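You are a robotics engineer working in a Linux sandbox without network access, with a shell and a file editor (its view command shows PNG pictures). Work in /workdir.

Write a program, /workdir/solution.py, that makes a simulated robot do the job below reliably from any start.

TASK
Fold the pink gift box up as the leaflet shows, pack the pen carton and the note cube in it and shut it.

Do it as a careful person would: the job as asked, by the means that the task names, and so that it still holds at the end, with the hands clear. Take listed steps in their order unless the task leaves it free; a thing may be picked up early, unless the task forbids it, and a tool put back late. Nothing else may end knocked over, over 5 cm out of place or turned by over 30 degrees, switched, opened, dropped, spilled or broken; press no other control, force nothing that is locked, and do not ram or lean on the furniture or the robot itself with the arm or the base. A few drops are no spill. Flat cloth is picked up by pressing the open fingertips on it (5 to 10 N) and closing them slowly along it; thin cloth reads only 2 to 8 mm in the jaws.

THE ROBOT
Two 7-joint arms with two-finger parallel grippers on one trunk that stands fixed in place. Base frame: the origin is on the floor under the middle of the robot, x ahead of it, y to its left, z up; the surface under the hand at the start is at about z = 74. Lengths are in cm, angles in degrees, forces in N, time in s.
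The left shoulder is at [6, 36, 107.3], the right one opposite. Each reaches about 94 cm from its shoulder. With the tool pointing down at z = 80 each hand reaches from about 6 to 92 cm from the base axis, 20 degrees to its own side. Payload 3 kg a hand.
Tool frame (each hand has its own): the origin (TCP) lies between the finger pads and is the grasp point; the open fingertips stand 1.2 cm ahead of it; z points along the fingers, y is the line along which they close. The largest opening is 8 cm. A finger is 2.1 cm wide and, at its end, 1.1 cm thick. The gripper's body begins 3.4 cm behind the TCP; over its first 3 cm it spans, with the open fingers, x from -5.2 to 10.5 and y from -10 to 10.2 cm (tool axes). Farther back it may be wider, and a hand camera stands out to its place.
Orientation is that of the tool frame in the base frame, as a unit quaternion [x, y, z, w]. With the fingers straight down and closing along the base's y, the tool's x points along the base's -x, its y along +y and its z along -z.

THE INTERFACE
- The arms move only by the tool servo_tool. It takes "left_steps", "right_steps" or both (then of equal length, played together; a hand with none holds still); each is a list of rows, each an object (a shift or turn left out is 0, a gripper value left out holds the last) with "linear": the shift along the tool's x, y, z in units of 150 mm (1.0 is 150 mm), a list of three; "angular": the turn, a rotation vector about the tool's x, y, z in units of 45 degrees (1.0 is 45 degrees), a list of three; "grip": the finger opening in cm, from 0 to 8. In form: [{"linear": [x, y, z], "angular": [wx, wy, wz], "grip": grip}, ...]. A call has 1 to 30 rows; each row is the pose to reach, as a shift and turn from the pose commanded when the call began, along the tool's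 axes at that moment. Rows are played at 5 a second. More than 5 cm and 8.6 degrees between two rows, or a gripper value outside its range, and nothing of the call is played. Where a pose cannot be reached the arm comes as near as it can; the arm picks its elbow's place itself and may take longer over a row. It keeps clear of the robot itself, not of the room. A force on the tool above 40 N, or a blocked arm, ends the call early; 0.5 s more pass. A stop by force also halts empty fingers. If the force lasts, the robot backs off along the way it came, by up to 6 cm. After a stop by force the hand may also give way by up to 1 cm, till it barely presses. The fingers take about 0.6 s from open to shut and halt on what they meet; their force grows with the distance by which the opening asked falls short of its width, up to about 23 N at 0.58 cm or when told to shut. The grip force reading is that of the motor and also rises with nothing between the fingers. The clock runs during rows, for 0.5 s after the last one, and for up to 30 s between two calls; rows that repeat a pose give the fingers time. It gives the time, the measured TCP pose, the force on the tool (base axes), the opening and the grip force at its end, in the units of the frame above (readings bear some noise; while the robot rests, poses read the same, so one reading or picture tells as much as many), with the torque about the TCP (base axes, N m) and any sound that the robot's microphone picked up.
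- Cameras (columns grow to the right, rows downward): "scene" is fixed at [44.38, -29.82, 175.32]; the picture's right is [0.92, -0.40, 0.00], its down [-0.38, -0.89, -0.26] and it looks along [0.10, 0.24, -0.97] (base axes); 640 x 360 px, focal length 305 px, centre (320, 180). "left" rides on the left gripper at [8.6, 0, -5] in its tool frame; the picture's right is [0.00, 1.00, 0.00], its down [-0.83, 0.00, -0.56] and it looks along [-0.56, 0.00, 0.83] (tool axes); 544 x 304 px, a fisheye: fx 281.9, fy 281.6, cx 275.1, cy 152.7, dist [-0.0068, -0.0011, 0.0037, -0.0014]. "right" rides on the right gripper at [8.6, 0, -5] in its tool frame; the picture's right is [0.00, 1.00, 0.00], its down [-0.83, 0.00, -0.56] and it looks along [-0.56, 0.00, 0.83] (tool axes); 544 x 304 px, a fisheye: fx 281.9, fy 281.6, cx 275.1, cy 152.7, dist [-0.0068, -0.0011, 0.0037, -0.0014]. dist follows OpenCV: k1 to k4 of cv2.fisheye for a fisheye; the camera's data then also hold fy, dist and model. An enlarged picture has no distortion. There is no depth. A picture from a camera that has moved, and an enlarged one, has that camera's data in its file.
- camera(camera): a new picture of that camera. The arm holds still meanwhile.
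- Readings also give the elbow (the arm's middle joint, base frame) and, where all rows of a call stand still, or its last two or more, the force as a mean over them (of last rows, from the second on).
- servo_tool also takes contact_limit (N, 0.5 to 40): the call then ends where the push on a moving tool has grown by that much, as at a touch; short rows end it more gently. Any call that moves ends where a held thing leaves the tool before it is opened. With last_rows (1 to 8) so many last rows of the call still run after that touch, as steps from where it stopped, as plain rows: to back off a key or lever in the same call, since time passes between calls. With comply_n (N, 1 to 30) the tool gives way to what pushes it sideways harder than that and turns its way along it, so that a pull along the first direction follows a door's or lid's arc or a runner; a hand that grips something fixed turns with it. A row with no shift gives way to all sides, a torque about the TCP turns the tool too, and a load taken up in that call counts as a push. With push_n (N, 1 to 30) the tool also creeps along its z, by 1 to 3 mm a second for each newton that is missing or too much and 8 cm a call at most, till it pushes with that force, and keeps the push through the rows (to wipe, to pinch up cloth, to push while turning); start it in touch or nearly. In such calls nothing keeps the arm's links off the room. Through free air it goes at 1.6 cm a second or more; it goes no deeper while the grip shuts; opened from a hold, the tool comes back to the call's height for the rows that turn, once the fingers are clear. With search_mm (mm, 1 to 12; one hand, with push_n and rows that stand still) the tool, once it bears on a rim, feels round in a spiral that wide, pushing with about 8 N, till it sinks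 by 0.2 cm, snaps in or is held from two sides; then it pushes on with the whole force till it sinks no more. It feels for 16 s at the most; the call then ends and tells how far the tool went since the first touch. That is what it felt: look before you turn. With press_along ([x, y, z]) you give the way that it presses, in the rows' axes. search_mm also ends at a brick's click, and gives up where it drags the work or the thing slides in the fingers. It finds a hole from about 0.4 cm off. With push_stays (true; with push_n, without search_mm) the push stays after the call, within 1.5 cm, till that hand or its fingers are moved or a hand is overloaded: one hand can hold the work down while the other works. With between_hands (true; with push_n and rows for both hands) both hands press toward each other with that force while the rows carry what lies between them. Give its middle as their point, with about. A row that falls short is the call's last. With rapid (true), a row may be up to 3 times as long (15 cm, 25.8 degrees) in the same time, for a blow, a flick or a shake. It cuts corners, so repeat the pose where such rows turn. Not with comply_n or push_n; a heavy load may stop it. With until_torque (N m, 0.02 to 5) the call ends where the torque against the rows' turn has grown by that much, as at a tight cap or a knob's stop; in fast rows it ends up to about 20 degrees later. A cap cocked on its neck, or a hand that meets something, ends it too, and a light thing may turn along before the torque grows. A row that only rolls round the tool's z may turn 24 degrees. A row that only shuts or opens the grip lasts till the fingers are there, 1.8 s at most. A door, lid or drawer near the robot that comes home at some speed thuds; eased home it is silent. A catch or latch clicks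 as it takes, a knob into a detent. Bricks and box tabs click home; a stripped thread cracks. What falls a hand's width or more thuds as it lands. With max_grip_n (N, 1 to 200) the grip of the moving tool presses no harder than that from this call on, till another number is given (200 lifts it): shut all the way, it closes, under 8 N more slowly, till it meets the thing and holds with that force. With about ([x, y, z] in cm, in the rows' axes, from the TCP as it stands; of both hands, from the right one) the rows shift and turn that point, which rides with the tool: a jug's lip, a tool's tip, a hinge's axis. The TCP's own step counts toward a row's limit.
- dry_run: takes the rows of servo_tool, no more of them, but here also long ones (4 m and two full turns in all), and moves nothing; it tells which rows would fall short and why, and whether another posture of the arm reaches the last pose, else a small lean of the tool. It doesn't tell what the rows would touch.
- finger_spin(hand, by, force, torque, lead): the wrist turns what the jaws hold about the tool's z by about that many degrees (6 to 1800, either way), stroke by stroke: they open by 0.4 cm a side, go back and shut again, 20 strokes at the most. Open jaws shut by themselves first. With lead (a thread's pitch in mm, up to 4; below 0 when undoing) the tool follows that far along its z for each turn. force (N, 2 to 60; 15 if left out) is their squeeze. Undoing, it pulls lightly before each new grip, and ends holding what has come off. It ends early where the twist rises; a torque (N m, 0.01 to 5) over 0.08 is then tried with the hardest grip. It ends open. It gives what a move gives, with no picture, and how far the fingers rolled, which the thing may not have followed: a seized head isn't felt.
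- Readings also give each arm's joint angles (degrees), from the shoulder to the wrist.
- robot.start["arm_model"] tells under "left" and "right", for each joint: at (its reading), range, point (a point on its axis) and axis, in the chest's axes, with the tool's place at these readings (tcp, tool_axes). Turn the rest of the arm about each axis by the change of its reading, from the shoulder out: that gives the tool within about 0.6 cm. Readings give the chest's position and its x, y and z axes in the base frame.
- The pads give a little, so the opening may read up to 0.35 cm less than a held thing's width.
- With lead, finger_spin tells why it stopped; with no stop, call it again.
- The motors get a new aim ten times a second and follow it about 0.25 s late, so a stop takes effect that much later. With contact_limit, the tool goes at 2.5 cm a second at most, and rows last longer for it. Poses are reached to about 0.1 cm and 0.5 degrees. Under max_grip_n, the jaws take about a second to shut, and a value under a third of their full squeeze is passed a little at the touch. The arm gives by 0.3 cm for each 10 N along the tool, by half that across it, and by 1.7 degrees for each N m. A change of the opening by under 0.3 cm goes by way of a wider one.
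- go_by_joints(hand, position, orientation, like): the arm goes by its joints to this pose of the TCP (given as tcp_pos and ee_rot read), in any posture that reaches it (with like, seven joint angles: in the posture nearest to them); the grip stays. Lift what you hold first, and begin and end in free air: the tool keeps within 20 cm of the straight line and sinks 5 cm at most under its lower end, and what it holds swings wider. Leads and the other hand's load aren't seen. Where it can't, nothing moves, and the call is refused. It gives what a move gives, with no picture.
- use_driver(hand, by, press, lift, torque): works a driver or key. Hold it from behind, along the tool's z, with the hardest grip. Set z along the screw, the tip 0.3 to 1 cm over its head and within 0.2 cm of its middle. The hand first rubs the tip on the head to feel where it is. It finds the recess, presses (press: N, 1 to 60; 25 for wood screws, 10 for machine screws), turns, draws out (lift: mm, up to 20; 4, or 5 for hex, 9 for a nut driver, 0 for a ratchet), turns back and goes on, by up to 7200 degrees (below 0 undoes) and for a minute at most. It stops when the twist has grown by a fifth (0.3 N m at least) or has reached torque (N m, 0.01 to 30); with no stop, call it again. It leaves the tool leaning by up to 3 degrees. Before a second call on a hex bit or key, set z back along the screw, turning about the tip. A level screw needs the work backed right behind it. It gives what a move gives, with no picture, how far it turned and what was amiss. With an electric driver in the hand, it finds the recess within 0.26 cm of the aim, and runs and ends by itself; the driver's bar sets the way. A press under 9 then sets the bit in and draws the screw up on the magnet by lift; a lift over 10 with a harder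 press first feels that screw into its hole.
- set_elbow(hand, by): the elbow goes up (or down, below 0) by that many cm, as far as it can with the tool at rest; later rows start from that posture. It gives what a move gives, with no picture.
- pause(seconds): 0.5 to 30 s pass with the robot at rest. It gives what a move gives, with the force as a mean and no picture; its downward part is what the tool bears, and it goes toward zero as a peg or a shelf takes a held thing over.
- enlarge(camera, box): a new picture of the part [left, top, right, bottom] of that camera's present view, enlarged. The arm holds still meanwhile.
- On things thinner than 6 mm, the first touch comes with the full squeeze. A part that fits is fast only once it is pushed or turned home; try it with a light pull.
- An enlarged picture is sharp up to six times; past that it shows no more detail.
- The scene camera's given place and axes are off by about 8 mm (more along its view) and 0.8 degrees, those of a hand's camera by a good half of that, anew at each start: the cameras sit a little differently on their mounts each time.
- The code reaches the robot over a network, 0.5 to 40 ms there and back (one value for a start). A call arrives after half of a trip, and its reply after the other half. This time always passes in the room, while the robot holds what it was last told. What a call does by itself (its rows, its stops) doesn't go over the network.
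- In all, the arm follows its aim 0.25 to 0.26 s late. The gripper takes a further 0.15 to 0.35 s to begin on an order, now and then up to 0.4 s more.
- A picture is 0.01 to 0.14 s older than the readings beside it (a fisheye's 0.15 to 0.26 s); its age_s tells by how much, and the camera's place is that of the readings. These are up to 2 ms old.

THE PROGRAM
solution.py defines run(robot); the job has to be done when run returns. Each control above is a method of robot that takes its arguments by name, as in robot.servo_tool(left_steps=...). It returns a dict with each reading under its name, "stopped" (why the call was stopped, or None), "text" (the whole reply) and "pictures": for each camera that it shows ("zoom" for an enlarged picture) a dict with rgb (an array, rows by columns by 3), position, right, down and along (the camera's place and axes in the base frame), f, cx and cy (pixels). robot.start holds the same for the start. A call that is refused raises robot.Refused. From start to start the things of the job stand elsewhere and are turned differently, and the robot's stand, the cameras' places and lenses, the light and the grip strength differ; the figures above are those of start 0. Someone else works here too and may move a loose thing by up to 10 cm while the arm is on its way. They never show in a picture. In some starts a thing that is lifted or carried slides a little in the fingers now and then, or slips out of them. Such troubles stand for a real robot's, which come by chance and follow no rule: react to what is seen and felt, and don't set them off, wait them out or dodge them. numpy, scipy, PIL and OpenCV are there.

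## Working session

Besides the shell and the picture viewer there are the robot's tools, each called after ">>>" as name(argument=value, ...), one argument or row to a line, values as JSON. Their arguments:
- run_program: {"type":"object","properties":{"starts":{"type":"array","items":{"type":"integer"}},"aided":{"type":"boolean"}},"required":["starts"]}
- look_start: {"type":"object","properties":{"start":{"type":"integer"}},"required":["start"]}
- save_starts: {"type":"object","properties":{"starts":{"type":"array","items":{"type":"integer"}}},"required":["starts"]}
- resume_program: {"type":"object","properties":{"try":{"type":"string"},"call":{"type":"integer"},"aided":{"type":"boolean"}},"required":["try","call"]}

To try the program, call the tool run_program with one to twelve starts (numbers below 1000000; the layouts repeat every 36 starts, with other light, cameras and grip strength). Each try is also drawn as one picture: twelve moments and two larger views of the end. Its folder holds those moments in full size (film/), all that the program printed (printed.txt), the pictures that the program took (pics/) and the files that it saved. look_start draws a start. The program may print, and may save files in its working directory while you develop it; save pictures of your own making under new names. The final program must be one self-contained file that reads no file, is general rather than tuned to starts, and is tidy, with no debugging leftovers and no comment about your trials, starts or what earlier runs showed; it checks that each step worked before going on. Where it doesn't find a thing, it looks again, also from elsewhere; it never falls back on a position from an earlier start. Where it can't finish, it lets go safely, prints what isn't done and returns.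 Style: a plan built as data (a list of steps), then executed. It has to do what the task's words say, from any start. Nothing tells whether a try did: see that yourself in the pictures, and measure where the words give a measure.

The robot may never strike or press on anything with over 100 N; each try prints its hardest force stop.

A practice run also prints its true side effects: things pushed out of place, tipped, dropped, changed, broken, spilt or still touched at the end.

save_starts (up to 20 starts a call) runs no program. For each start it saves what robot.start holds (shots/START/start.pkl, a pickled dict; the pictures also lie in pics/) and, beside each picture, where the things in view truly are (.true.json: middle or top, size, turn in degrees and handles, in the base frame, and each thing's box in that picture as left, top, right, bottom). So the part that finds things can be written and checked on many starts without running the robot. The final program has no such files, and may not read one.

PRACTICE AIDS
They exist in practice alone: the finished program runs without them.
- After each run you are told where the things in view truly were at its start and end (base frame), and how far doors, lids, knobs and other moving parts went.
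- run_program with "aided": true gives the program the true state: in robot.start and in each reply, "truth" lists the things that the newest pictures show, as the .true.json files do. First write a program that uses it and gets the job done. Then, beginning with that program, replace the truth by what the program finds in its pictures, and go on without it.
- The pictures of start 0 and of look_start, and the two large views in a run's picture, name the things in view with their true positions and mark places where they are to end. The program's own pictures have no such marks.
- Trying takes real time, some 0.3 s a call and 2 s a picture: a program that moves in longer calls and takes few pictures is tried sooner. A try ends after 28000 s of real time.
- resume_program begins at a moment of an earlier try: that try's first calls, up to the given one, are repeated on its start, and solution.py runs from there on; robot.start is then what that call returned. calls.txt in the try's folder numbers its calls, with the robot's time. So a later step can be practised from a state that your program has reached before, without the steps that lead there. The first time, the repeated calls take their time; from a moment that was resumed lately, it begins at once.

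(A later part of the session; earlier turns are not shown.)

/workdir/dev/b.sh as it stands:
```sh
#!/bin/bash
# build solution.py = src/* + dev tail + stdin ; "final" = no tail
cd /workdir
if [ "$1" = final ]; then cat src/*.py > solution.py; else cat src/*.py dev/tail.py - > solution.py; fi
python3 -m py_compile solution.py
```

```bash
cd /workdir; cat src/f_close.py; cat dev/tail.py; cat dev/s.sh dev/l.sh
```

```text
# ---------------------------------------------------------------- wings and tuck flap

def fold_wing(job, side):
    """Sweep the lid's wing round with one finger and pinch it flat, so that it springs back to just past square."""
    arms, turn = job.arms, from_side(side, 35)

    def behind(u, v, z):
        return job.at(side * (u + 0.6), v + 3.85, z, turn, 5.5)

    arms.move(side, job.at(side * 25, 4, 16, from_side(side, 60), 5.5), job.at(side * 22, 10, 13, turn))
    arms.stage(side, behind(18, 8.4, 11.5))
    arms.move(side, behind(12.3, 8.4, 11.5), speed=3)
    arms.move(side, *(behind(*spot) for spot in ((12.3, 4.6, 11.5), (11.8, 3.4, 11.5), (11, 2.4, 11.8), (9.9, 1.8, 12.4),
                                                 (8.6, 1.8, 13), (7.4, 2, 13), (6.3, 2.3, 13))), STILL, speed=0.6)
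    arms.move(side, *(job.at(side * 6.9, 6.3, 13, grip=opening) for opening in (5, 4, 3, 2, 0, 0, 0, 0, 0, 0)))
    layers = arms.gap(side)
    arms.move(side, *[job.at(side * 6.9, 5, 13, grip=5)] * 3, job.at(side * 16, 5, 16), speed=2)
    arms.move(side, job.at(side * 25, 0, 20, from_side(side, 60)))
    require(0.36 < layers < 0.8, "the wing has not come round")
    job.folds["wing", side] = 95


def on_lid(ajar, along):
    """v and z of a point on the lid, this far from its crease, when the lid is this many degrees from shut."""
    c, s = cos_sin(ajar)
    return np.array([np.interp(ajar, (92, 110), (5.9, 6.45)) - along * c, 5.63 + along * s])


def lid_ajar(job):
    return 180 - job.folds["back"] - job.folds["lid"]


def on_flap(job, ajar, tilt, out=1.1, grip=None):
    """Jaws on the tuck flap, which leans to the front by tilt."""
    c, s = cos_sin(tilt)
    return job.at(-4.5, *(on_lid(ajar, LID) + out * np.array([-s, c])), along_wall(LEFT, 90 - tilt, 7), grip)


def fold_flap(job):
    """Keep the tuck flap upright and lay the lid back under it. The lid stays leaning back, clear for packing."""
    arms = job.arms
    arms.move(LEFT, job.at(-25, 2, 28, upright(-1, 0), 5))
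    arms.swing(LEFT, job.at(-22, 5, 28, upright(-1, 0)), ELBOW_OUT)
    arms.stage(LEFT, job.at(-8, 6.5, 28), on_flap(job, 93, 0, out=6.5))
    arms.move(LEFT, on_flap(job, 93, 0), speed=2)
    require(0.12 < arms.grip(LEFT, 0) < 0.5, "the tuck flap is not in the fingers")
    arms.move(LEFT, *(on_flap(job, ajar, np.interp(ajar, (116, 170), (0, 17))) for ajar in sweep(93, 170, 6)), *[STILL] * 5)
    arms.move(LEFT, *(on_flap(job, ajar, 16) for ajar in sweep(162, 128, 7)))
    arms.grip(LEFT, 4)
    arms.move(LEFT, on_flap(job, 128, 16, out=8), job.at(-24, 6, 24, upright(-1, 0), 8), speed=3)
    job.folds.update(back=84, lid=-31, flap=52)
    measure(job, [LEFT], {"lid": 8, "flap": 10})
    require(job.folds["flap"] > 35 and lid_ajar(job) > 118, "tuck flap and lid are not bent as they should be")


# ---------------------------------------------------------------- packing

Berth = namedtuple("Berth", "v turn roll lean release opening")
BERTHS = {PEN: Berth(-2.25, upright(-1, 0), 90, 0, 3.9, 4.7), CUBE: Berth(2.85, FACING, 0, 12, 2.0, 6.5)}
OFF_MIDDLE = 1.0


def pen_in_fingers(job, lean):
    """The middle of the carried pen carton, from the hand's own picture; None if it is gone or hangs askew."""
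    view, (tip, turn, _) = job.look(PEN.hand), job.arms.pose(PEN.hand)
    faces = [face * (1, 1, -1) + (0, 0, PEN.size[2] - GRASP_DEPTH) for face in block_faces(PEN.size)]

    def faces_of(values, eye=None):
        return [tip + (turn * about("y", lean + values[3])).apply(face + values[:3]) for face in faces]

    def overlap(values):
        covered = view.cover(faces_of(values)) > 0
        return (covered & view.colours["blue"]).sum() - (covered & (view.colours["wood"] | view.colours["pink"])).sum()

    guesses = [np.array([slid - OFF_MIDDLE, 0, 0, tilt]) for slid, tilt in product(sweep(-2.5, 2.5, 0.25), (0, -6, 6, 12))]
    values, share = fit_outline([view], faces_of, max(guesses, key=overlap), (0.5, 0.2, 0.3, 5), PEN.colour)
    well_held = holding(job, PEN) and share > 0.3 and abs(values[0] + OFF_MIDDLE) < 3 and abs(values[3]) < 15
    return np.vstack(faces_of(values)).mean(0) if well_held else None


def lower_into_box(job, item, lean):
    """Carry the held item in from the front and let it down over its berth. Tells whether it is still well held.

    The pen carton has to lie in the very middle, to leave room for the lid's wings at both its ends.
    """
    arms, side, berth = job.arms, item.hand, BERTHS[item]
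    u, v, _ = (0, berth.v, 0) + OFF_MIDDLE * berth.turn.apply([1, 0, 0])
    if not arms.move(side, job.at(side * 25, -8, 4.5, berth.turn * about("y", -lean)), job.at(side * 21, -8, 8), speed=3.5):
        return False
    measure(job, [-side])
    arms.stage(side, job.at(0, -8, 8), job.at(u, v, 8), speed=3.5)
    for height in (8, berth.release):
        arms.move(side, job.at(u, v, height), STILL, speed=0.8, contact_limit=6)
        if not holding(job, item):
            return False
        if item is PEN:
            middle = pen_in_fingers(job, lean)
            if middle is None:
                return False
            u -= job.box.local(middle)[0]
            arms.move(side, job.at(u, v, job.box.local(arms.aim[side].tip)[2]), STILL, speed=0.5, contact_limit=6)
    return True


def packed(job, item, view):
    """Does this picture from above show the item on its berth?"""
    place, _ = fit_item(item, Place(*job.box.point((0, BERTHS[item].v, 0))[:2], job.box.yaw), [view], CARD)
    u, v, _ = job.box.local((place.x, place.y, 0))
    top = view.cover([place.point(block_faces(item.size)[1])]) > 0
    return view.colours[item.colour][top].mean() > 0.2 and abs(u) < 9 - item.size[0] / 2 and abs(v) < 6 - item.size[1] / 2


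def pack(job, item):
    arms, side, berth = job.arms, item.hand, BERTHS[item]
    for _ in range(4):
        lean = pick_up(job, item, berth.roll, berth.lean, OFF_MIDDLE)
        arrived = lower_into_box(job, item, lean)
        arms.grip(side, berth.opening)
        arms.move(side, arms.shifted(side, (0, 0, 5)), speed=1.5)
        u, v, _ = job.box.local(arms.aim[side].tip)
        if not arrived:
            arms.move(side, job.at(u, min(v, -2), 24))
        arms.stage(side, job.at(0, -2.5 * (item is PEN), 14, berth.turn, 8))
        view = job.look(side)
        arms.move(side, job.at(0, -9, 16), job.at(side * 27, -9, 22))
        measure_afresh(job)
        if packed(job, item, view):
            return
        job.items[item] = find_item(job, item, job.look_with_both() + [job.look("scene")])
        u, v, _ = job.box.local((*job.items[item][:2], 0))
        require(abs(u) > 12 or abs(v) > 8, f"the {item.name} has come to lie badly in the box")
    raise Failed(f"the {item.name} keeps slipping from the fingers")


# ---------------------------------------------------------------- shutting the lid

def behind_lid(job, ajar, gap=0.0):
    """Shut fingertips that push the lid from behind: on its far edge at first, then nearer its crease."""
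    (c, s), (lean_c, lean_s) = cos_sin(ajar), cos_sin(15)
    face = on_lid(ajar, np.interp(ajar, (47, 55, 72, 80), (6, 7, 11, LID))) + (CARD / 2 + gap) * np.array([s, c])
    tip = face + 1.05 * np.clip((ajar - 15) / 4, -1, 1) * np.array([lean_c, -lean_s])
    tip -= np.interp(ajar, (67, 80), (0, 0.9)) * np.array([lean_s, lean_c])
    way = job.at(0, *tip, upright(0, 1) * about("y", -15), 0)
    return way._replace(turn=reaching(LEFT, job.box.point((0, tip[0] + 3.5, 0))) * way.turn)


def at_front(job, v, z):
    return job.at(0, v, z, from_front(35), 4)


def bring_lid_down(job):
    """With the right hand as a stop on the front wall, push the lid till it is two thirds shut."""
    arms, ajar = job.arms, max(lid_ajar(job) + 3, 55)
    start = behind_lid(job, ajar, gap=1.5)
    arms.together({LEFT: [job.at(-24, 8, 27, upright(-1, 1), 0), job.at(-12, 17, 27, upright(0, 1)),
                          start._replace(tip=np.append(start.tip[:2], TABLE + 25))],
                   RIGHT: [job.at(22, -14, 18, upright(1, 0), 4), job.at(10, -16, 14, upright(0.3, 1)), at_front(job, -14, 7)]})
    arms.settle({LEFT: [start], RIGHT: [at_front(job, -8, 6.2)]}, speed=3)
    arms.move(RIGHT, at_front(job, -6.2, 5.7))
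    arms.move(LEFT, *(behind_lid(job, angle) for angle in sweep(ajar, 35, 4)), STILL)
    arms.move(RIGHT, at_front(job, -7.5, 6.1), at_front(job, -12, 6.5), at_front(job, -12, 13), STILL, speed=2)
    job.folds.update(back=90, lid=54, flap=50)
    measure(job, [RIGHT], {"lid": 3, "flap": 5})


def tuck_flap_in(job):
    """Bend the flap under from the front and lower it behind the front wall.

    The fingertips keep sliding up the flap, which presses the lid against the other hand and so holds the box.
    """
    arms = job.arms
    bending = ((-8.6, 12.6), (-7.6, 11.2), (-6.6, 10.2), (-5.8, 9.6), (-5.2, 9.35), (-4.45, 9.35))
    arms.move(RIGHT, *(at_front(job, *spot) for spot in bending), STILL, speed=0.4, contact_limit=18)
    lid_angles, heights, depths = (17, 22.5, 28.5, 35), (6.7, 7.35, 8.3, 9.35), (-5.55, -5.2, -4.9, -4.45)
    ajar = sweep(35, 17, 1.2)
    arms.together({LEFT: [behind_lid(job, angle) for angle in ajar],
                   RIGHT: [at_front(job, np.interp(angle, lid_angles, depths), np.interp(angle, lid_angles, heights))
                           for angle in ajar]}, contact_limit=22)
    arms.move(RIGHT, at_front(job, -9, 6.9), at_front(job, -9, 4), speed=1)


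def press_lid_home(job):
    """Press the lid down and push the front wall upright. Tells whether the lid came to bear on the box."""
    arms = job.arms
    shut = WALL + CARD / 2 + corner_drop(arms.aim[LEFT].turn)
    arms.move(LEFT, job.at(0, -0.3, shut - 0.5), speed=0.25, contact_limit=16)
    home = arms.pose(LEFT).tip[2] - TABLE < shut + 0.3 and arms.force(LEFT)[2] > 4
    arms.move(RIGHT, at_front(job, -6.6, 4), STILL, STILL, speed=0.4, contact_limit=5)
    arms.together({LEFT: [arms.shifted(LEFT, (0, 0, 1)), job.at(0, 4, 22)],
                   RIGHT: [at_front(job, -9, 4.5), at_front(job, -15, 11)]}, speed=2)
    arms.move(RIGHT, job.at(12, -16, 16, upright(0.5, 1)), job.at(24, -12, 20, upright(1, 0)))
    return home


def lid_stands_open(job):
    """Seen from behind, a lid or flap that is not down hides the strip in front of the box."""
    job.arms.stage(LEFT, job.at(0, 7, 22, upright(0, 1), 8))
    job.arms.wait(3)
    view = job.look(LEFT)
    strip = view.cover([job.box.point(dense([(u, v, WALL + CARD) for u, v in mirrored([(7, -7.2), (7, -8.2)])]))]) > 0
    job.arms.move(LEFT, job.at(-16, 4, 27, upright(-1, 1)))
    return view.colours["pink"][strip].mean() > 0.25


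def shut_lid(job):
    for _ in range(4):
        bring_lid_down(job)
        tuck_flap_in(job)
        home = press_lid_home(job)
        stays_shut = not lid_stands_open(job)
        stand_by(job, LEFT, RIGHT)
        if home and stays_shut:
            return
        job.folds.update(back=90, lid=50, flap=55)
        measure(job, SIDES, {"lid": 8}, [{"lid": 85, "flap": 90}])
    raise Failed("the tuck flap does not go in")

# ======== DEV TAIL
import pickle,traceback,time as _t
np.set_printoptions(precision=2,suppress=True,linewidth=220,formatter={'float_kind':lambda x:'%g'%(round(x,2)+0)})
def log(*a): print(*a,file=open('log.txt','a'))
class Spy:
    def __init__(s,r,n0=0): s.r=r; s.start=r.start; s.Refused=r.Refused; s.n=n0; s.T={}; s.seen=[]; s.job=None; s.note(r.start); s.verbose=True; s.t=0
    def note(s,r):
        t=r.get('truth')
        if t:
            if isinstance(t,dict): t=t.get('things',[])
            s.seen=[]
            for x in t:
                n=x['name'].replace('pink gift box ','').replace('pink gift box','box'); s.T[n]=x; s.seen.append(n)
    def __getattr__(s,name):
        f=getattr(s.r,name)
        def call(**k):
            r=f(**k); s.n+=1; s.note(r); s.t=r.get('time_s',s.t)
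            if name in('servo_tool','go_by_joints','set_elbow'):
                msg=[l[:150] for l in r['text'].split('\n') if not l.startswith(('time_s','left_','right_','chest','left joints','right joints','stops so far'))]
                msg=['TOUCH' if 'as much as was asked' in m else m for m in msg]
                B=s.job.box or ROOM; o=[]
                for h in ('left','right'):
                    if h+'_steps' in k or k.get('hand')==h:
                        R=Rotation.from_quat(r[h+'_ee_rot']); F=about('z',-B.yaw).apply(r[h+'_contact_force'])
                        q=B.local(np.array(r[h+'_tcp_pos'])+R.apply(TIP)); o.append(f"{h[0]}({q[0]:.1f},{q[1]:.1f},{q[2]:.{2 if abs(q[2])<.7 else 1}f})"+(f" F{F.round()}" if np.linalg.norm(F)>2.5 else '')+f" g{r[h+'_finger_gap']}"+(f" J{np.round(r[h+'_joint angles']).astype(int)}" if msg and msg!=['TOUCH'] else ''))
                    elif np.linalg.norm(r[h+'_contact_force'])>4: o.append(f"[{h[0]}F{about('z',-B.yaw).apply(r[h+'_contact_force']).round()}]")
                print(s.n,*[f"{h[0]} {np.round(r[h+'_joint angles']).astype(int).tolist()} {r[h+'_gripper_force']}" for h in ('left','right')],name,file=open('jlog.txt','a'))
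                log('!' if msg and msg!=['TOUCH'] else ' ',f'#{s.n}',*o,*msg,s.angles())
            return r
        return call
    def angles(s,full=False):
        A={''.join(w[0] for w in n.split()):round(s.T[n]['now']) for n in sorted(s.seen) if 'now' in s.T[n]}
        old=s.__dict__.setdefault('old',{}); d={k:v for k,v in A.items() if abs(v-old.get(k,0))>(-1 if full and v else 1)}; old.update(d)
        b=s.T.get('box'); bb=b and (b['centre'][0],b['centre'][1],b['yaw'],b['tilt']); out=''
        if bb and (full or np.abs(np.subtract(bb,s.__dict__.get('ob',(0,0,0,0)))).max()>.25): s.ob=bb; out='box%s '%(bb,)
        return out+' '.join(f'{k}={v}' for k,v in d.items())
def _wrap(name,show):
    f=globals()[name]
    def g(*a,**k):
        r=f(*a,**k); log('   ',name,show(a,r)); return r
    globals()[name]=g
def _err(p,n,per=360):
    t=SPY.T.get(n)
    return np.array(p).round(1) if not t else f"{np.array(p).round(1)} err {np.array([p.x-t['centre'][0],p.y-t['centre'][1],wrapped(p.yaw-t['yaw'],per)]).round(1)}"
_wrap('fit_box',lambda a,r:f"{_err(r[0],'box')} share {r[2]:.2f} { {k:round(r[1][k]) for k in a[2]} }")
_wrap('calibrate',lambda a,r:f"{_err(r[0],'box')} share {r[1]:.2f} {a[2][LEFT]} {a[2][RIGHT]}")
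_wrap('fit_item',lambda a,r:f"{_err(r[0],a[0].name,a[0].period)} share {r[1]:.2f}")
_wrap('search_item',lambda a,r:f"{a[0].name} {_err(r[1],a[0].name,a[0].period)} score {r[0]:.2f}")
_wrap('packed',lambda a,r:r)
_wrap('lid_stands_open',lambda a,r:r)
_wrap('press_lid_home',lambda a,r:r)
_wrap('pen_in_fingers',lambda a,r:r if r is None else a[0].box.local(r))
_wrap('search_box',lambda a,r:_err(r,'box'))
def dev(robot,first=0,last=None,state=None,n0=0,plan=None,peek=True):
    global SPY
    SPY=Spy(robot,n0); job=SPY.job=Job(SPY)
    if state:
        import base64,zlib
        S=pickle.loads(zlib.decompress(base64.b64decode(state)))
        for k in ('box','edge_place','flat_place','work_place'): S[k]=Place(*S[k])
        S['items']={it:Place(*S['items'][it.name]) for it in ITEMS}
        job.arms.aim={s:Way(p,Rotation.from_quat(q)) for s,(p,q) in S.pop('aim').items()}
        A=S.pop('anchor'); job.__dict__.update(S)
        if A:
            job.anchor=Anchor(job,*A[:4])
            if len(A)>4: job.anchor.frame=Place(*A[4])
    for number,(title,step,*d) in list(enumerate(plan or PLAN))[first:last]:
        if job.table is not None:
            S={k:v for k,v in job.__dict__.items() if k not in('robot','arms')}
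            for k in ('box','edge_place','flat_place','work_place'): S[k]=tuple(S[k])
            S['items']={it.name:tuple(p) for it,p in job.items.items()}; S['aim']={s:(w.tip,w.turn.as_quat()) for s,w in job.arms.aim.items()}
            S['anchor']=job.anchor and (job.anchor.side,job.anchor.u,job.anchor.lean,job.anchor.out,tuple(job.anchor.frame))
            pickle.dump(S,open(f'state_{number}_{SPY.n}.pkl','wb'))
        n=SPY.n
        if peek and number>4: SPY.camera(camera='scene')
        log(f'== {number} {title} after call {n} t={SPY.t}',SPY.angles(True))
        try: step(job,*d)
        except Exception as e:
            log('FAILED',number,title,repr(e),traceback.format_exc()[-700:] if not isinstance(e,Failed) else ''); print('FAILED',title,e); break
        if step is survey: log('   places',np.array([job.edge_place,job.flat_place,job.work_place])[:,:2].round(1).tolist())
    else:
        if peek: SPY.camera(camera='scene')
        log('== END',SPY.n,SPY.t,SPY.angles(True))
    return job
#!/bin/bash
# s.sh N: short summary of the last N tries: warnings, bad fits, state at some steps, failure context
cd /workdir; for d in $(ls -d runs/* | tail -${1:-1}); do echo "$d"; python3 - $d <<'P'
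import sys,re
L=open(sys.argv[1]+'/log.txt').read().split('\n'); step=''
fail=[i for i,l in enumerate(L) if l.startswith('FAILED')]
lo=max([i for i,l in enumerate(L) if l.startswith('== ')]) if fail else 10**9
for i,l in enumerate(L):
    if i>=lo: print(l[:330 if l[:1] in '!F' else 170]); continue
    if l.startswith('== '):
        step=l.split()[1]
        if step in('0','4','END'): print(l[:200])
        if step=='29': print('  ',re.findall(r'(?:llw|rlw|tf|\bl)=-?\d+',l))
    elif 'places' in l: print(l)
    elif l.startswith('!') and 'click' not in l: print(step,l[:300])
    elif 'err' in l and 'search' not in l:
        e=[float(x) for x in re.search(r'err \[([^\]]*)',l).group(1).split()]; sh=float(re.search(r'share ([\d.]+)',l).group(1))
        if (max(abs(e[0]),abs(e[1]))>.45 or abs(e[2])>1.6 or sh<.5) and step not in('31',) and "'outer'" not in l: print(step,l[:130])
    elif l.startswith('  #'):
        F=[abs(float(x)) for m in re.findall(r'F\[([^\]]*)',l) for x in m.split()]
        if F and max(F)>27: print(step,l[:170])
    elif 'packed False' in l or 'pen_in_fingers None' in l: print(step,l)
P
done
#!/bin/bash
# l.sh N [v]: logs of the last N tries (v = every call)
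cd /workdir; for d in $(ls -d runs/* | tail -${1:-1}); do echo $d; if [ "$2" = v ]; then cut -c1-${3:-170} $d/log.txt; else grep -v -E '^  #|search_item' $d/log.txt | cut -c1-${3:-190}; fi; done
```

```bash
cd /workdir; cat src/a_model.py src/b_vision.py
```

```text
"""Fold the flat gift box, pack the pen carton and the note cube, and shut the lid.

Lengths are in cm and angles in degrees. The box frame has its origin on the table under the
middle of the box floor, u toward the right side wall, v toward the lid and z up. A hand and
the side of the box that it works on share a sign: LEFT is -1 and RIGHT is +1.
"""
import re
from collections import namedtuple
from contextlib import suppress
from itertools import product

import cv2
import numpy as np
from scipy import ndimage
from scipy.optimize import least_squares
from scipy.spatial.transform import Rotation

LEFT, RIGHT = -1, 1
SIDES = (LEFT, RIGHT)
NAME = {LEFT: "left", RIGHT: "right"}
TABLE = 74.0
SQUARE = -90.0


class Failed(Exception):
    """A step did not have the result that the next one needs."""


class Blocked(Failed):
    """A hand ran into something."""


class OutOfReach(Failed):
    """An arm could not follow its path to the end."""


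def require(condition, complaint):
    if not condition:
        raise Failed(complaint)


def cos_sin(angle):
    return np.cos(np.radians(angle)), np.sin(np.radians(angle))


def about(axis, angle):
    return Rotation.from_euler(axis, angle, degrees=True)


def wrapped(angle, period=360.0):
    return (angle + period / 2) % period - period / 2


def sweep(start, end, step):
    """Values from start to end, both included, at most step apart."""
    return np.linspace(start, end, int(np.ceil(abs(end - start) / step)) + 1)


class Place(namedtuple("Place", "x y yaw")):
    """Where a thing lies on the table."""

    def point(self, local):
        """Base coordinates of points given in the thing's own frame."""
        c, s = cos_sin(self.yaw)
        return np.asarray(local, float) @ np.array([[c, s, 0], [-s, c, 0], [0, 0, 1]]) + (self.x, self.y, TABLE)

    def local(self, point):
        c, s = cos_sin(self.yaw)
        return (np.asarray(point, float) - (self.x, self.y, TABLE)) @ np.array([[c, -s, 0], [s, c, 0], [0, 0, 1]])

    def distance(self, other):
        return np.hypot(self.x - other.x, self.y - other.y)

    def same_as(self, other):
        return self.distance(other) < 0.6 and abs(wrapped(self.yaw - other.yaw)) < 2


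# ---------------------------------------------------------------- the shapes of the things

CARD = 0.3
HALF_DEPTH, HALF_WIDTH, WALL, LID = 5.9, 9.83, 5.5, 11.45


def dense(corners, step=0.7):
    """A closed outline with points at most step apart."""
    corners = np.asarray(corners, float)
    return np.vstack([np.linspace(a, b, int(np.ceil(np.linalg.norm(b - a) / step)), endpoint=False)
                      for a, b in zip(corners, np.roll(corners, -1, 0))])


def mirrored(half):
    return half + [(-u, v) for u, v in reversed(half)]


def blank_panels():
    """Each panel's parent, a point on its crease, the crease's axis and its outline when flat."""
    panels = {
        "floor": (None, (0, 0), (1, 0), mirrored([(9.83, -5.9), (9.83, 5.9)])),
        "front": ("floor", (0, -5.9), (-1, 0), mirrored([(9.49, -5.9), (9.49, -11.4), (1.1, -11.4), (0.6, -10.5)])),
        "back": ("floor", (0, 5.9), (1, 0), mirrored([(9.49, 5.9), (9.49, 11.4)])),
        "lid": ("back", (0, 11.4), (1, 0), mirrored([(8.7, 11.4), (8.7, 22.85)])),
        "flap": ("lid", (0, 22.85), (1, 0), mirrored([(8.2, 22.85), (8.2, 26.0), (7.7, 27.2), (6.5, 27.72)])),
    }
    ear = [(9.49, 6.15), (14.9, 6.15), (14.85, 9.7), (12.4, 11.05), (9.49, 11.2)]
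    sided = {
        "front ear": ("front", 9.49, [(u, -v) for u, v in ear]),
        "back ear": ("back", 9.49, ear),
        "wing": ("lid", 8.7, [(8.7, 11.6), (10.2, 12.3), (11.8, 13.9), (13.25, 16.5), (13.25, 20.6), (8.7, 22.35)]),
        "outer": ("floor", 9.83, [(9.83, -5.9), (15.33, -5.9), (15.33, 5.9), (9.83, 5.9)]),
        "rim": ("outer", 15.33, [(15.33, -5.9), (16.0, -5.6), (16.0, 5.6), (15.33, 5.9)]),
        "inner": ("rim", 16.0, [(16.0, -5.6), (21.45, -5.3), (21.45, 5.3), (16.0, 5.6)]),
    }
    for side in SIDES:
        for name, (parent, crease, outline) in sided.items():
            parent = (parent, side) if parent in sided else parent
            panels[name, side] = (parent, (side * crease, 0), (0, -side), [(side * u, v) for u, v in outline])
    return {name: (parent, np.array([*point, 0.0]), np.array([*axis, 0.0]), np.pad(dense(outline), ((0, 0), (0, 1))))
            for name, (parent, point, axis, outline) in panels.items()}


PANELS = blank_panels()


def box_faces(place, folds, eye):
    """The outline of each panel's face that is turned to the eye, for these crease angles."""
    frames, faces = {None: (np.eye(3), np.array([0, 0, CARD / 2]))}, []
    eye = place.local(eye)
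    for name, (parent, point, axis, outline) in PANELS.items():
        turn, shift = frames[parent]
        fold = cv2.Rodrigues(axis * np.radians(folds.get(name, 0.0)))[0]
        turn, shift = frames[name] = turn @ fold, shift + turn @ (point - fold @ point)
        facing = np.clip((eye - shift) @ turn[:, 2], -1, 1) * CARD / 2
        faces.append(place.point(outline @ turn.T + shift + facing * turn[:, 2]))
    return faces


def block_faces(size, foot=0.0):
    """The six outlines of a block that stands on the table, from this height up."""
    x, y = size[0] / 2, size[1] / 2
    low, high = (np.array([(-x, -y, z), (x, -y, z), (x, y, z), (-x, y, z)]) for z in (foot, size[2]))
    sides = [[low[k - 1], low[k], high[k], high[k - 1]] for k in range(4)]
    return [dense(face, 0.4) for face in (low, high, *sides)]


Item = namedtuple("Item", "name size colour colour_from period hand")
PEN = Item("pen carton", (15.0, 4.2, 1.7), "blue", 0.0, 180, LEFT)
CUBE = Item("note cube", (5.1, 5.1, 2.4), "yellow", 1.8, 90, RIGHT)
ITEMS = (PEN, CUBE)


# ---------------------------------------------------------------- seeing

CONTRAST = {"pink": 0.18, "blue": 0.06, "yellow": 0.5}


class View:
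    """A picture with its camera. mount corrects the camera's given place and axes."""

    def __init__(self, picture, mount):
        self.picture, self.mount = picture, mount
        self.eye = np.array(picture["position"], float)
        self.axes = np.array([picture["right"], picture["down"], picture["along"]], float)
        level = np.log(cv2.GaussianBlur(picture["rgb"].astype(np.float32), (0, 0), 0.8) + 4)
        red, blue = level[..., 0] - level[..., 1], level[..., 2] - level[..., 1]
        lit = level[..., 1] > 3.0
        woody = lit & (red > 0.09) & (red < 0.35) & (blue < -0.17) & (blue > -0.5)
        wood_red, wood_blue = (np.median(red[woody]), np.median(blue[woody])) if woody.mean() > 0.03 else (0.2, -0.31)
        red, blue = red - wood_red, blue - wood_blue
        self.colours = {
            "wood": lit & (abs(red) < 0.075) & (abs(blue) < 0.14),
            "pink": lit & (red + blue > 0.3) & (red > -0.02),
            "blue": lit & (red < -0.35) & (blue > 0.4),
            "yellow": lit & (red < -0.08) & (red > -0.28) & (blue < -0.04),
        }
        yellow = cv2.morphologyEx(self.colours["yellow"].astype(np.float32), cv2.MORPH_OPEN, np.ones((3, 3)))
        self.tints = {"pink": red + blue, "blue": -red, "yellow": cv2.morphologyEx(yellow, cv2.MORPH_CLOSE, np.ones((29, 29)))}

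    def pixels(self, points, mount=None):
        mount = self.mount if mount is None else mount
        x, y, z = np.moveaxis(((points - self.eye) @ self.axes.T - mount[:3]) @ cv2.Rodrigues(np.radians(mount[3:]))[0], -1, 0)
        lens, radius = self.picture, np.hypot(x, y) + 1e-9
        angle = np.minimum(np.arctan2(radius, z), 1.45)
        if lens.get("model") == "fisheye":
            spread = angle * (1 + sum(k * angle ** (2 * n + 2) for n, k in enumerate(lens["dist"])))
        else:
            spread = np.tan(angle)
        return np.stack([lens["cx"] + lens["f"] * spread * x / radius,
                         lens["cy"] + lens.get("fy", lens["f"]) * spread * y / radius], -1) - 0.5

    def cover(self, faces):
        """The pixels that these faces would cover."""
        mask = np.zeros(self.picture["rgb"].shape[:2], np.uint8)
        for face in faces:
            cv2.fillPoly(mask, [np.round(self.pixels(face) * 16).astype(np.int32)], 1, shift=4)
        return mask


def sample(image, pixels, outside=0.0):
    pixels = pixels.astype(np.float32)
    return cv2.remap(image.astype(np.float32), pixels[..., 0], pixels[..., 1], cv2.INTER_LINEAR, borderValue=outside)


CELL = 0.5
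MAP_X, MAP_Y = np.arange(15, 110, CELL), np.arange(-80, 80, CELL)
MAP = np.stack(np.meshgrid(MAP_X, MAP_Y, indexing="ij"), -1)


def from_above(view, colour, height):
    """How much of each map cell shows this colour, were it all at that height over the table."""
    points = np.concatenate([MAP, np.full((*MAP.shape[:2], 1), TABLE + height)], -1)
    return sample(view.colours[colour], view.pixels(points))


def footprint(faces, corner=(MAP_X[0], MAP_Y[0]), shape=MAP.shape[:2]):
    """The map cells under these faces."""
    mask = np.zeros(shape, np.uint8)
    for face in faces:
        cv2.fillPoly(mask, [np.round((face[:, 1::-1] - corner[::-1]) / CELL * 16).astype(np.int32)], 1, shift=4)
    return mask


def search(evidence, faces_at, yaws, radius):
    """The place where a shape best fits a map of +1 (its colour) and -1 (bare table), and a score up to 1."""
    cells = 2 * int(radius / CELL) + 1
    best = (-np.inf, None)
    for yaw in yaws:
        inside = footprint(faces_at(Place(0, 0, yaw)), (-radius, -radius), (cells, cells)).astype(np.float32)
        around = cv2.dilate(inside, np.ones((7, 7))) - inside
        score = cv2.filter2D(evidence, -1, 0.65 * inside / inside.sum() - 0.35 * around / around.sum(),
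                             borderType=cv2.BORDER_CONSTANT)
        cell = np.unravel_index(score.argmax(), score.shape)
        if score[cell] > best[0]:
            best = (score[cell], Place(*MAP[cell], wrapped(yaw)))
    return best


def search_blank(views):
    votes = sum(from_above(view, "pink", CARD) - from_above(view, "wood", CARD) for view in views)
    return search(np.clip(votes, -1, 1), lambda place: box_faces(place, {}, (0, 0, 200)), range(0, 360, 4), 32)


def search_item(item, views, table):
    top = block_faces(item.size)[1]
    near = ndimage.binary_dilation(table, iterations=12)
    found = []
    for view in views:
        evidence = from_above(view, item.colour, item.size[2])
        evidence = cv2.morphologyEx(evidence, cv2.MORPH_CLOSE, np.ones((6, 6))) - from_above(view, "wood", item.size[2])
        found.append(search(evidence * near, lambda place: [place.point(top)], range(0, item.period, 6), 10))
    return max(found, key=lambda hit: hit[0])


def match_outline(view, faces, colour, reach):
    """For the points on the faces' joint outline: their numbers, normals, and the colour's nearby edges."""
    mask = view.cover(faces)
    outlines = [view.pixels(face) for face in faces]
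    points = np.vstack(outlines)
    along = np.vstack([np.roll(line, -1, 0) - np.roll(line, 1, 0) for line in outlines])
    normals = along[:, ::-1] * (1, -1) / (np.linalg.norm(along, axis=1, keepdims=True) + 1e-9)
    probes = sample(mask, points[:, None] + normals[:, None] * np.array([-5, -2.5, 2.5, 5])[:, None], np.nan)
    behind, ahead = probes[:, :2].mean(1), probes[:, 2:].mean(1)
    numbers = np.flatnonzero(abs(behind - ahead) > 0.9)
    if not len(numbers):
        return numbers, np.zeros((0, 2)), np.zeros((0, 2)), 0
    points, normals = points[numbers], normals[numbers] * np.sign(behind - ahead)[numbers, None]
    offsets = np.arange(-reach - 2, reach + 2.1, 0.5)
    profile = sample(view.tints[colour], points[:, None] + normals[:, None] * offsets[:, None], np.nan)
    drop, offsets = np.nan_to_num(profile[:, :-8] - profile[:, 8:]), offsets[4:-4]
    peak = (drop * (1 - 0.25 * abs(offsets) / reach)).argmax(1)
    height = drop[np.arange(len(peak)), peak]
    weight = np.clip(drop - height[:, None] / 2, 0, None) * (abs(offsets - offsets[peak, None]) <= 3)
    shift = (weight * offsets).sum(1) / (weight.sum(1) + 1e-9)
    good = (height > CONTRAST[colour]) & (peak > 0) & (peak < len(offsets) - 1)
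    return numbers[good], normals[good], (points + normals * shift[:, None])[good], len(numbers)


def fit_outline(views, faces_of, guess, doubt, colour, mount_of=None):
    """Shift the numbers in guess, each by about its doubt at most, till the modelled outline lies on the seen one.

    Gives the numbers and the share of the outline that then lies on an edge.
    """
    guess, doubt = np.array(guess, float), np.array(doubt, float)
    values, share = guess, 0.0

    def misses(trial):
        rows = [(trial - guess) / doubt]
        for view, (numbers, normals, edges, _) in zip(views, matches):
            pixels = view.pixels(np.vstack(faces_of(trial, view.eye))[numbers], mount_of and mount_of(trial, view))
            rows.append(((pixels - edges) * normals).sum(1))
        return np.concatenate(rows)

    for reach in (16, 10, 6, 4, 3):
        for view in views if mount_of else ():
            view.mount[:] = mount_of(values, view)
        matches = [match_outline(view, faces_of(values, view.eye), colour, reach) for view in views]
        result = least_squares(misses, values, loss="cauchy", f_scale=reach / 4, x_scale=doubt, max_nfev=8)
        values = result.x
        share = (abs(result.fun[len(guess):]) < 1.5).sum() / max(20, sum(match[3] for match in matches))
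    return values, share


def fit_item(item, place, views, lift=0.0):
    faces = [face + (0, 0, lift) for face in block_faces(item.size, item.colour_from)]
    values, share = fit_outline(views, lambda v, eye: [Place(*v).point(face) for face in faces],
                                place, (2, 2, 10), item.colour)
    return Place(*values), share


def fit_box(place, folds, loose, views):
    """The box's place and crease angles; loose gives the creases to measure, with their doubts."""
    def folds_of(values):
        return {**folds, **dict(zip(loose, values[3:]))}

    values, share = fit_outline(views, lambda v, eye: box_faces(Place(*v[:3]), folds_of(v), eye),
                                [*place, *(folds.get(name, 0) for name in loose)], [1, 1, 3, *loose.values()],
                                "pink")
    return Place(*values[:3]), folds_of(values), share


def search_box(place, folds, views):
    """The place, up to 12 cm and 40 degrees from the given one, where the part-folded box best lies on pink."""
    outline = np.vstack(box_faces(Place(0, 0, 0), folds, (0, 0, 200)))[::3] - (0, 0, TABLE)
    shifts = np.array([(*shift, 0) for shift in product(sweep(-12, 12, 0.75), repeat=2)])
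    evidence = [cv2.GaussianBlur(view.colours["pink"] - view.colours["wood"].astype(np.float32), (0, 0), 3) for view in views]
    found = []
    for yaw in place.yaw + sweep(-40, 40, 4):
        points = place._replace(yaw=yaw).point(outline) + shifts[:, None]
        scores = sum(sample(image, view.pixels(points)).mean(1) for image, view in zip(evidence, views))
        found.append((scores.max(), Place(*(shifts[scores.argmax(), :2] + place[:2]), yaw)))
    return max(found)[1]


def calibrate(place, views, mounts):
    """Find the flat blank's place together with the two hand cameras' mounts."""
    def mount_of(values, view):
        return values[3:9] if view.mount is mounts[LEFT] else values[9:]

    values, share = fit_outline(views, lambda v, eye: box_faces(Place(*v[:3]), {}, eye),
                                [*place, *np.zeros(12)], [2, 2, 5] + [0.5, 0.5, 0.9, 0.5, 0.5, 0.5] * 2, "pink", mount_of)
    mounts[LEFT][:], mounts[RIGHT][:] = values[3:9], values[9:]
    return Place(*values[:3]), share


def table_top(views, things):
    """The map cells of bare table, counting those under the given footprints, in one piece."""
    wood = np.max([from_above(view, "wood", 0) for view in views], 0) > 0.5
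    wood = ndimage.binary_opening(wood, np.ones((3, 3)))
    pieces, _ = ndimage.label(wood | ndimage.binary_dilation(things, iterations=4))
    return ndimage.binary_fill_holes(pieces == np.bincount(pieces[things]).argmax())
```

```bash
cd /workdir; dev/b.sh final; cp solution.py dev/final_v1.py
```

```text
(no output)
```

>>> run_program(
  starts=[66],
)

```text
start 66: the program ran to its end; ended at 682 s after 328 calls; force stops 0; side effects: none; picture: runs/081_start66/film.png
truly, at the start (base frame, cm): pink gift box middle [39.9, 9.7, 74.1], turned -99.0 degrees; pen carton middle [51.0, 39.9, 74.8], turned 87.0 degrees; pink gift box inside top [40.3, 9.6, 74.3], turned -99.0 degrees; note cube middle [50.2, -28.3, 75.2], turned -79.0 degrees; pink gift box left inner wall middle [42.7, 28.2, 74.1], turned to 0.0 degrees (shut 90.0, open 0.0); pink gift box left wall top middle [42.3, 25.2, 74.1], turned to 0.0 degrees (shut 90.0, open 0.0); pink gift box left outer wall middle [41.8, 22.1, 74.1], turned to -0.0 degrees (shut 90.0, open 0.0); pink gift box left front ear middle [33.3, 22.9, 74.1], turned to -0.0 degrees (shut 90.0, open 0.0); pink gift box right lid wing middle [55.4, -3.5, 74.1], turned to 0.0 degrees (shut 90.0, open 0.0); pink gift box left back ear middle [50.1, 20.4, 74.1], turned to 0.0 degrees (shut 90.0, open 0.0); pink gift box right back ear middle [46.5, -3.6, 74.1], turned to 0.0 degrees (shut 90.0, open 0.0); pink gift box right inner wall middle [37.1, -8.8, 74.1], turned to 0.0 degrees (shut 90.0, open 0.0); pink gift box right wall top middle [37.6, -5.8, 74.1], turned to 0.0 degrees (shut 90.0, open 0.0); pink gift box left lid wing middle [58.6, 17.7, 74.1], turned to 0.0 degrees (shut 90.0, open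 0.0); pink gift box right outer wall middle [38.0, -2.8, 74.1], turned to -0.0 degrees (shut 90.0, open 0.0); pink gift box lid middle [56.9, 7.1, 74.1], turned to -0.0 degrees (shut 90.0, open 0.0)
truly, at the end (base frame, cm): pink gift box left wall top middle [47.1, 14.1, 79.7], turned to 81.1 degrees (shut 90.0, open 0.0); pink gift box right wall top middle [47.0, -4.9, 79.7], turned to 80.7 degrees (shut 90.0, open 0.0); pink gift box left outer wall middle [47.1, 14.5, 76.9], turned to 89.6 degrees (shut 90.0, open 0.0); pink gift box right outer wall middle [47.0, -5.2, 76.9], turned to 89.6 degrees (shut 90.0, open 0.0); pink gift box left inner wall middle [47.1, 13.7, 77.1], turned to 98.1 degrees (shut 90.0, open 0.0); pink gift box right inner wall middle [47.0, -4.5, 77.1], turned to 98.4 degrees (shut 90.0, open 0.0); pink gift box right lid wing middle [47.0, -3.9, 77.4], turned to 94.7 degrees (shut 90.0, open 0.0); header sign middle [48.5, -47.5, 78.8], turned 0.0 degrees; pink gift box lid middle [47.1, 4.6, 79.4], turned to 90.9 degrees (shut 90.0, open 0.0); pink gift box front wall middle [41.1, 4.6, 76.9], turned to 89.0 degrees (shut 90.0, open 0.0); pink gift box tuck flap middle [41.4, 4.6, 76.8], turned to 88.6 degrees (shut 90.0, open 0.0); sign holder middle [48.5, -47.5, 75.0], turned -90.0 degrees; pink gift box back wall middle [52.9, 4.6, 76.9], turned to 91.4 degrees (shut 90.0, open 0.0); square bagged notepad middle [46.5, -59.0, 79.6], turned -90.0 degrees; small bagged notepad middle [42.5, -59.0, 78.4], turned -90.0 degrees; square bagged notepad middle [50.5, -59.0, 79.6], turned -90.0 degrees
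truly, parts that move: pink gift box left inner wall turns from 90 (shut) to 0 (open) degrees: 0 at the start, 0 to 110 on the way, 98.1 at the end; pink gift box left wall top turns from 90 (shut) to 0 (open) degrees: 0 at the start, -0.1 to 98.1 on the way, 81.1 at the end; pink gift box left outer wall turns from 90 (shut) to 0 (open) degrees: -0 at the start, -0 to 90 on the way, 89.6 at the end; pink gift box left front ear turns from 90 (shut) to 0 (open) degrees: -0 at the start, -9.9 to 112.7 on the way, 89.5 at the end; pink gift box right lid wing turns from 90 (shut) to 0 (open) degrees: 0 at the start, 0 to 172 on the way, 94.7 at the end; pink gift box left back ear turns from 90 (shut) to 0 (open) degrees: 0 at the start, -1.2 to 107.1 on the way, 89.5 at the end; pink gift box right back ear turns from 90 (shut) to 0 (open) degrees: 0 at the start, -4.9 to 135.8 on the way, 89.5 at the end; pink gift box right inner wall turns from 90 (shut) to 0 (open) degrees: 0 at the start, 0 to 110.4 on the way, 98.4 at the end
The box is folded, packed and shut.
```

View /workdir/runs/081_start66/film.png

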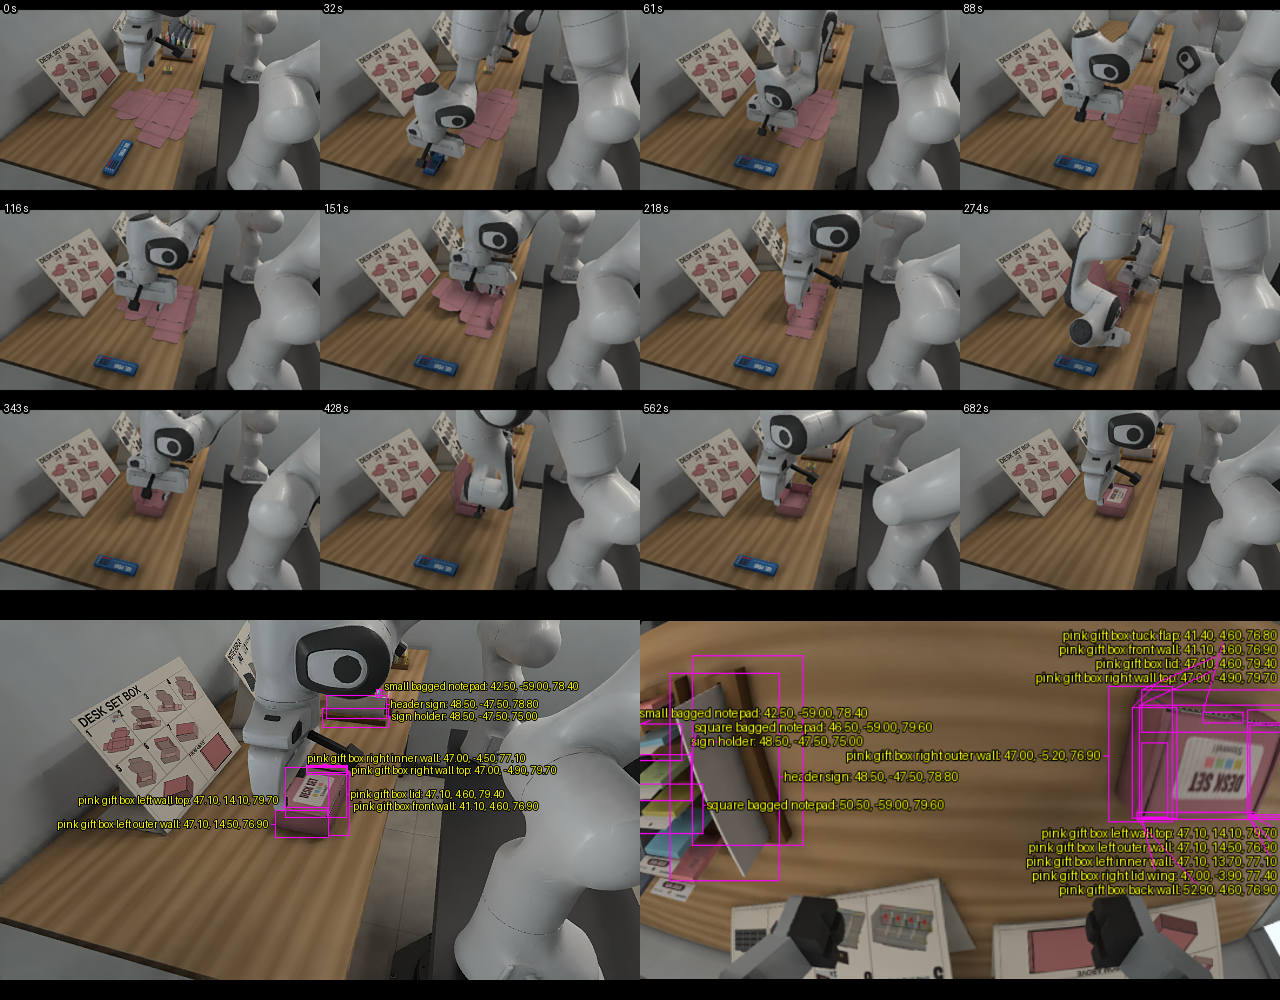

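```bash
cd /workdir; ls runs/081_start66; grep -c . runs/081_start66/calls.txt; grep -n go_by runs/081_start66/calls.txt | cut -c1-200
```

```text
calls.txt
film
film.png
pics
printed.txt
solution.py
327
107:107 223.5 s go_by_joints
111:111 230.5 s go_by_joints
159:159 339.6 s go_by_joints
163:163 346.3 s go_by_joints
227:227 491.4 s go_by_joints
231:231 497.8 s go_by_joints
249:249 536.2 s go_by_joints
263:263 566.6 s go_by_joints
264:264 571.5 s go_by_joints
307:307 630.4 s go_by_joints
```

```bash
cd /workdir; echo "def run(robot): dev(robot,0,10,peek=False)" | dev/b.sh
```

```text
(no output)
```

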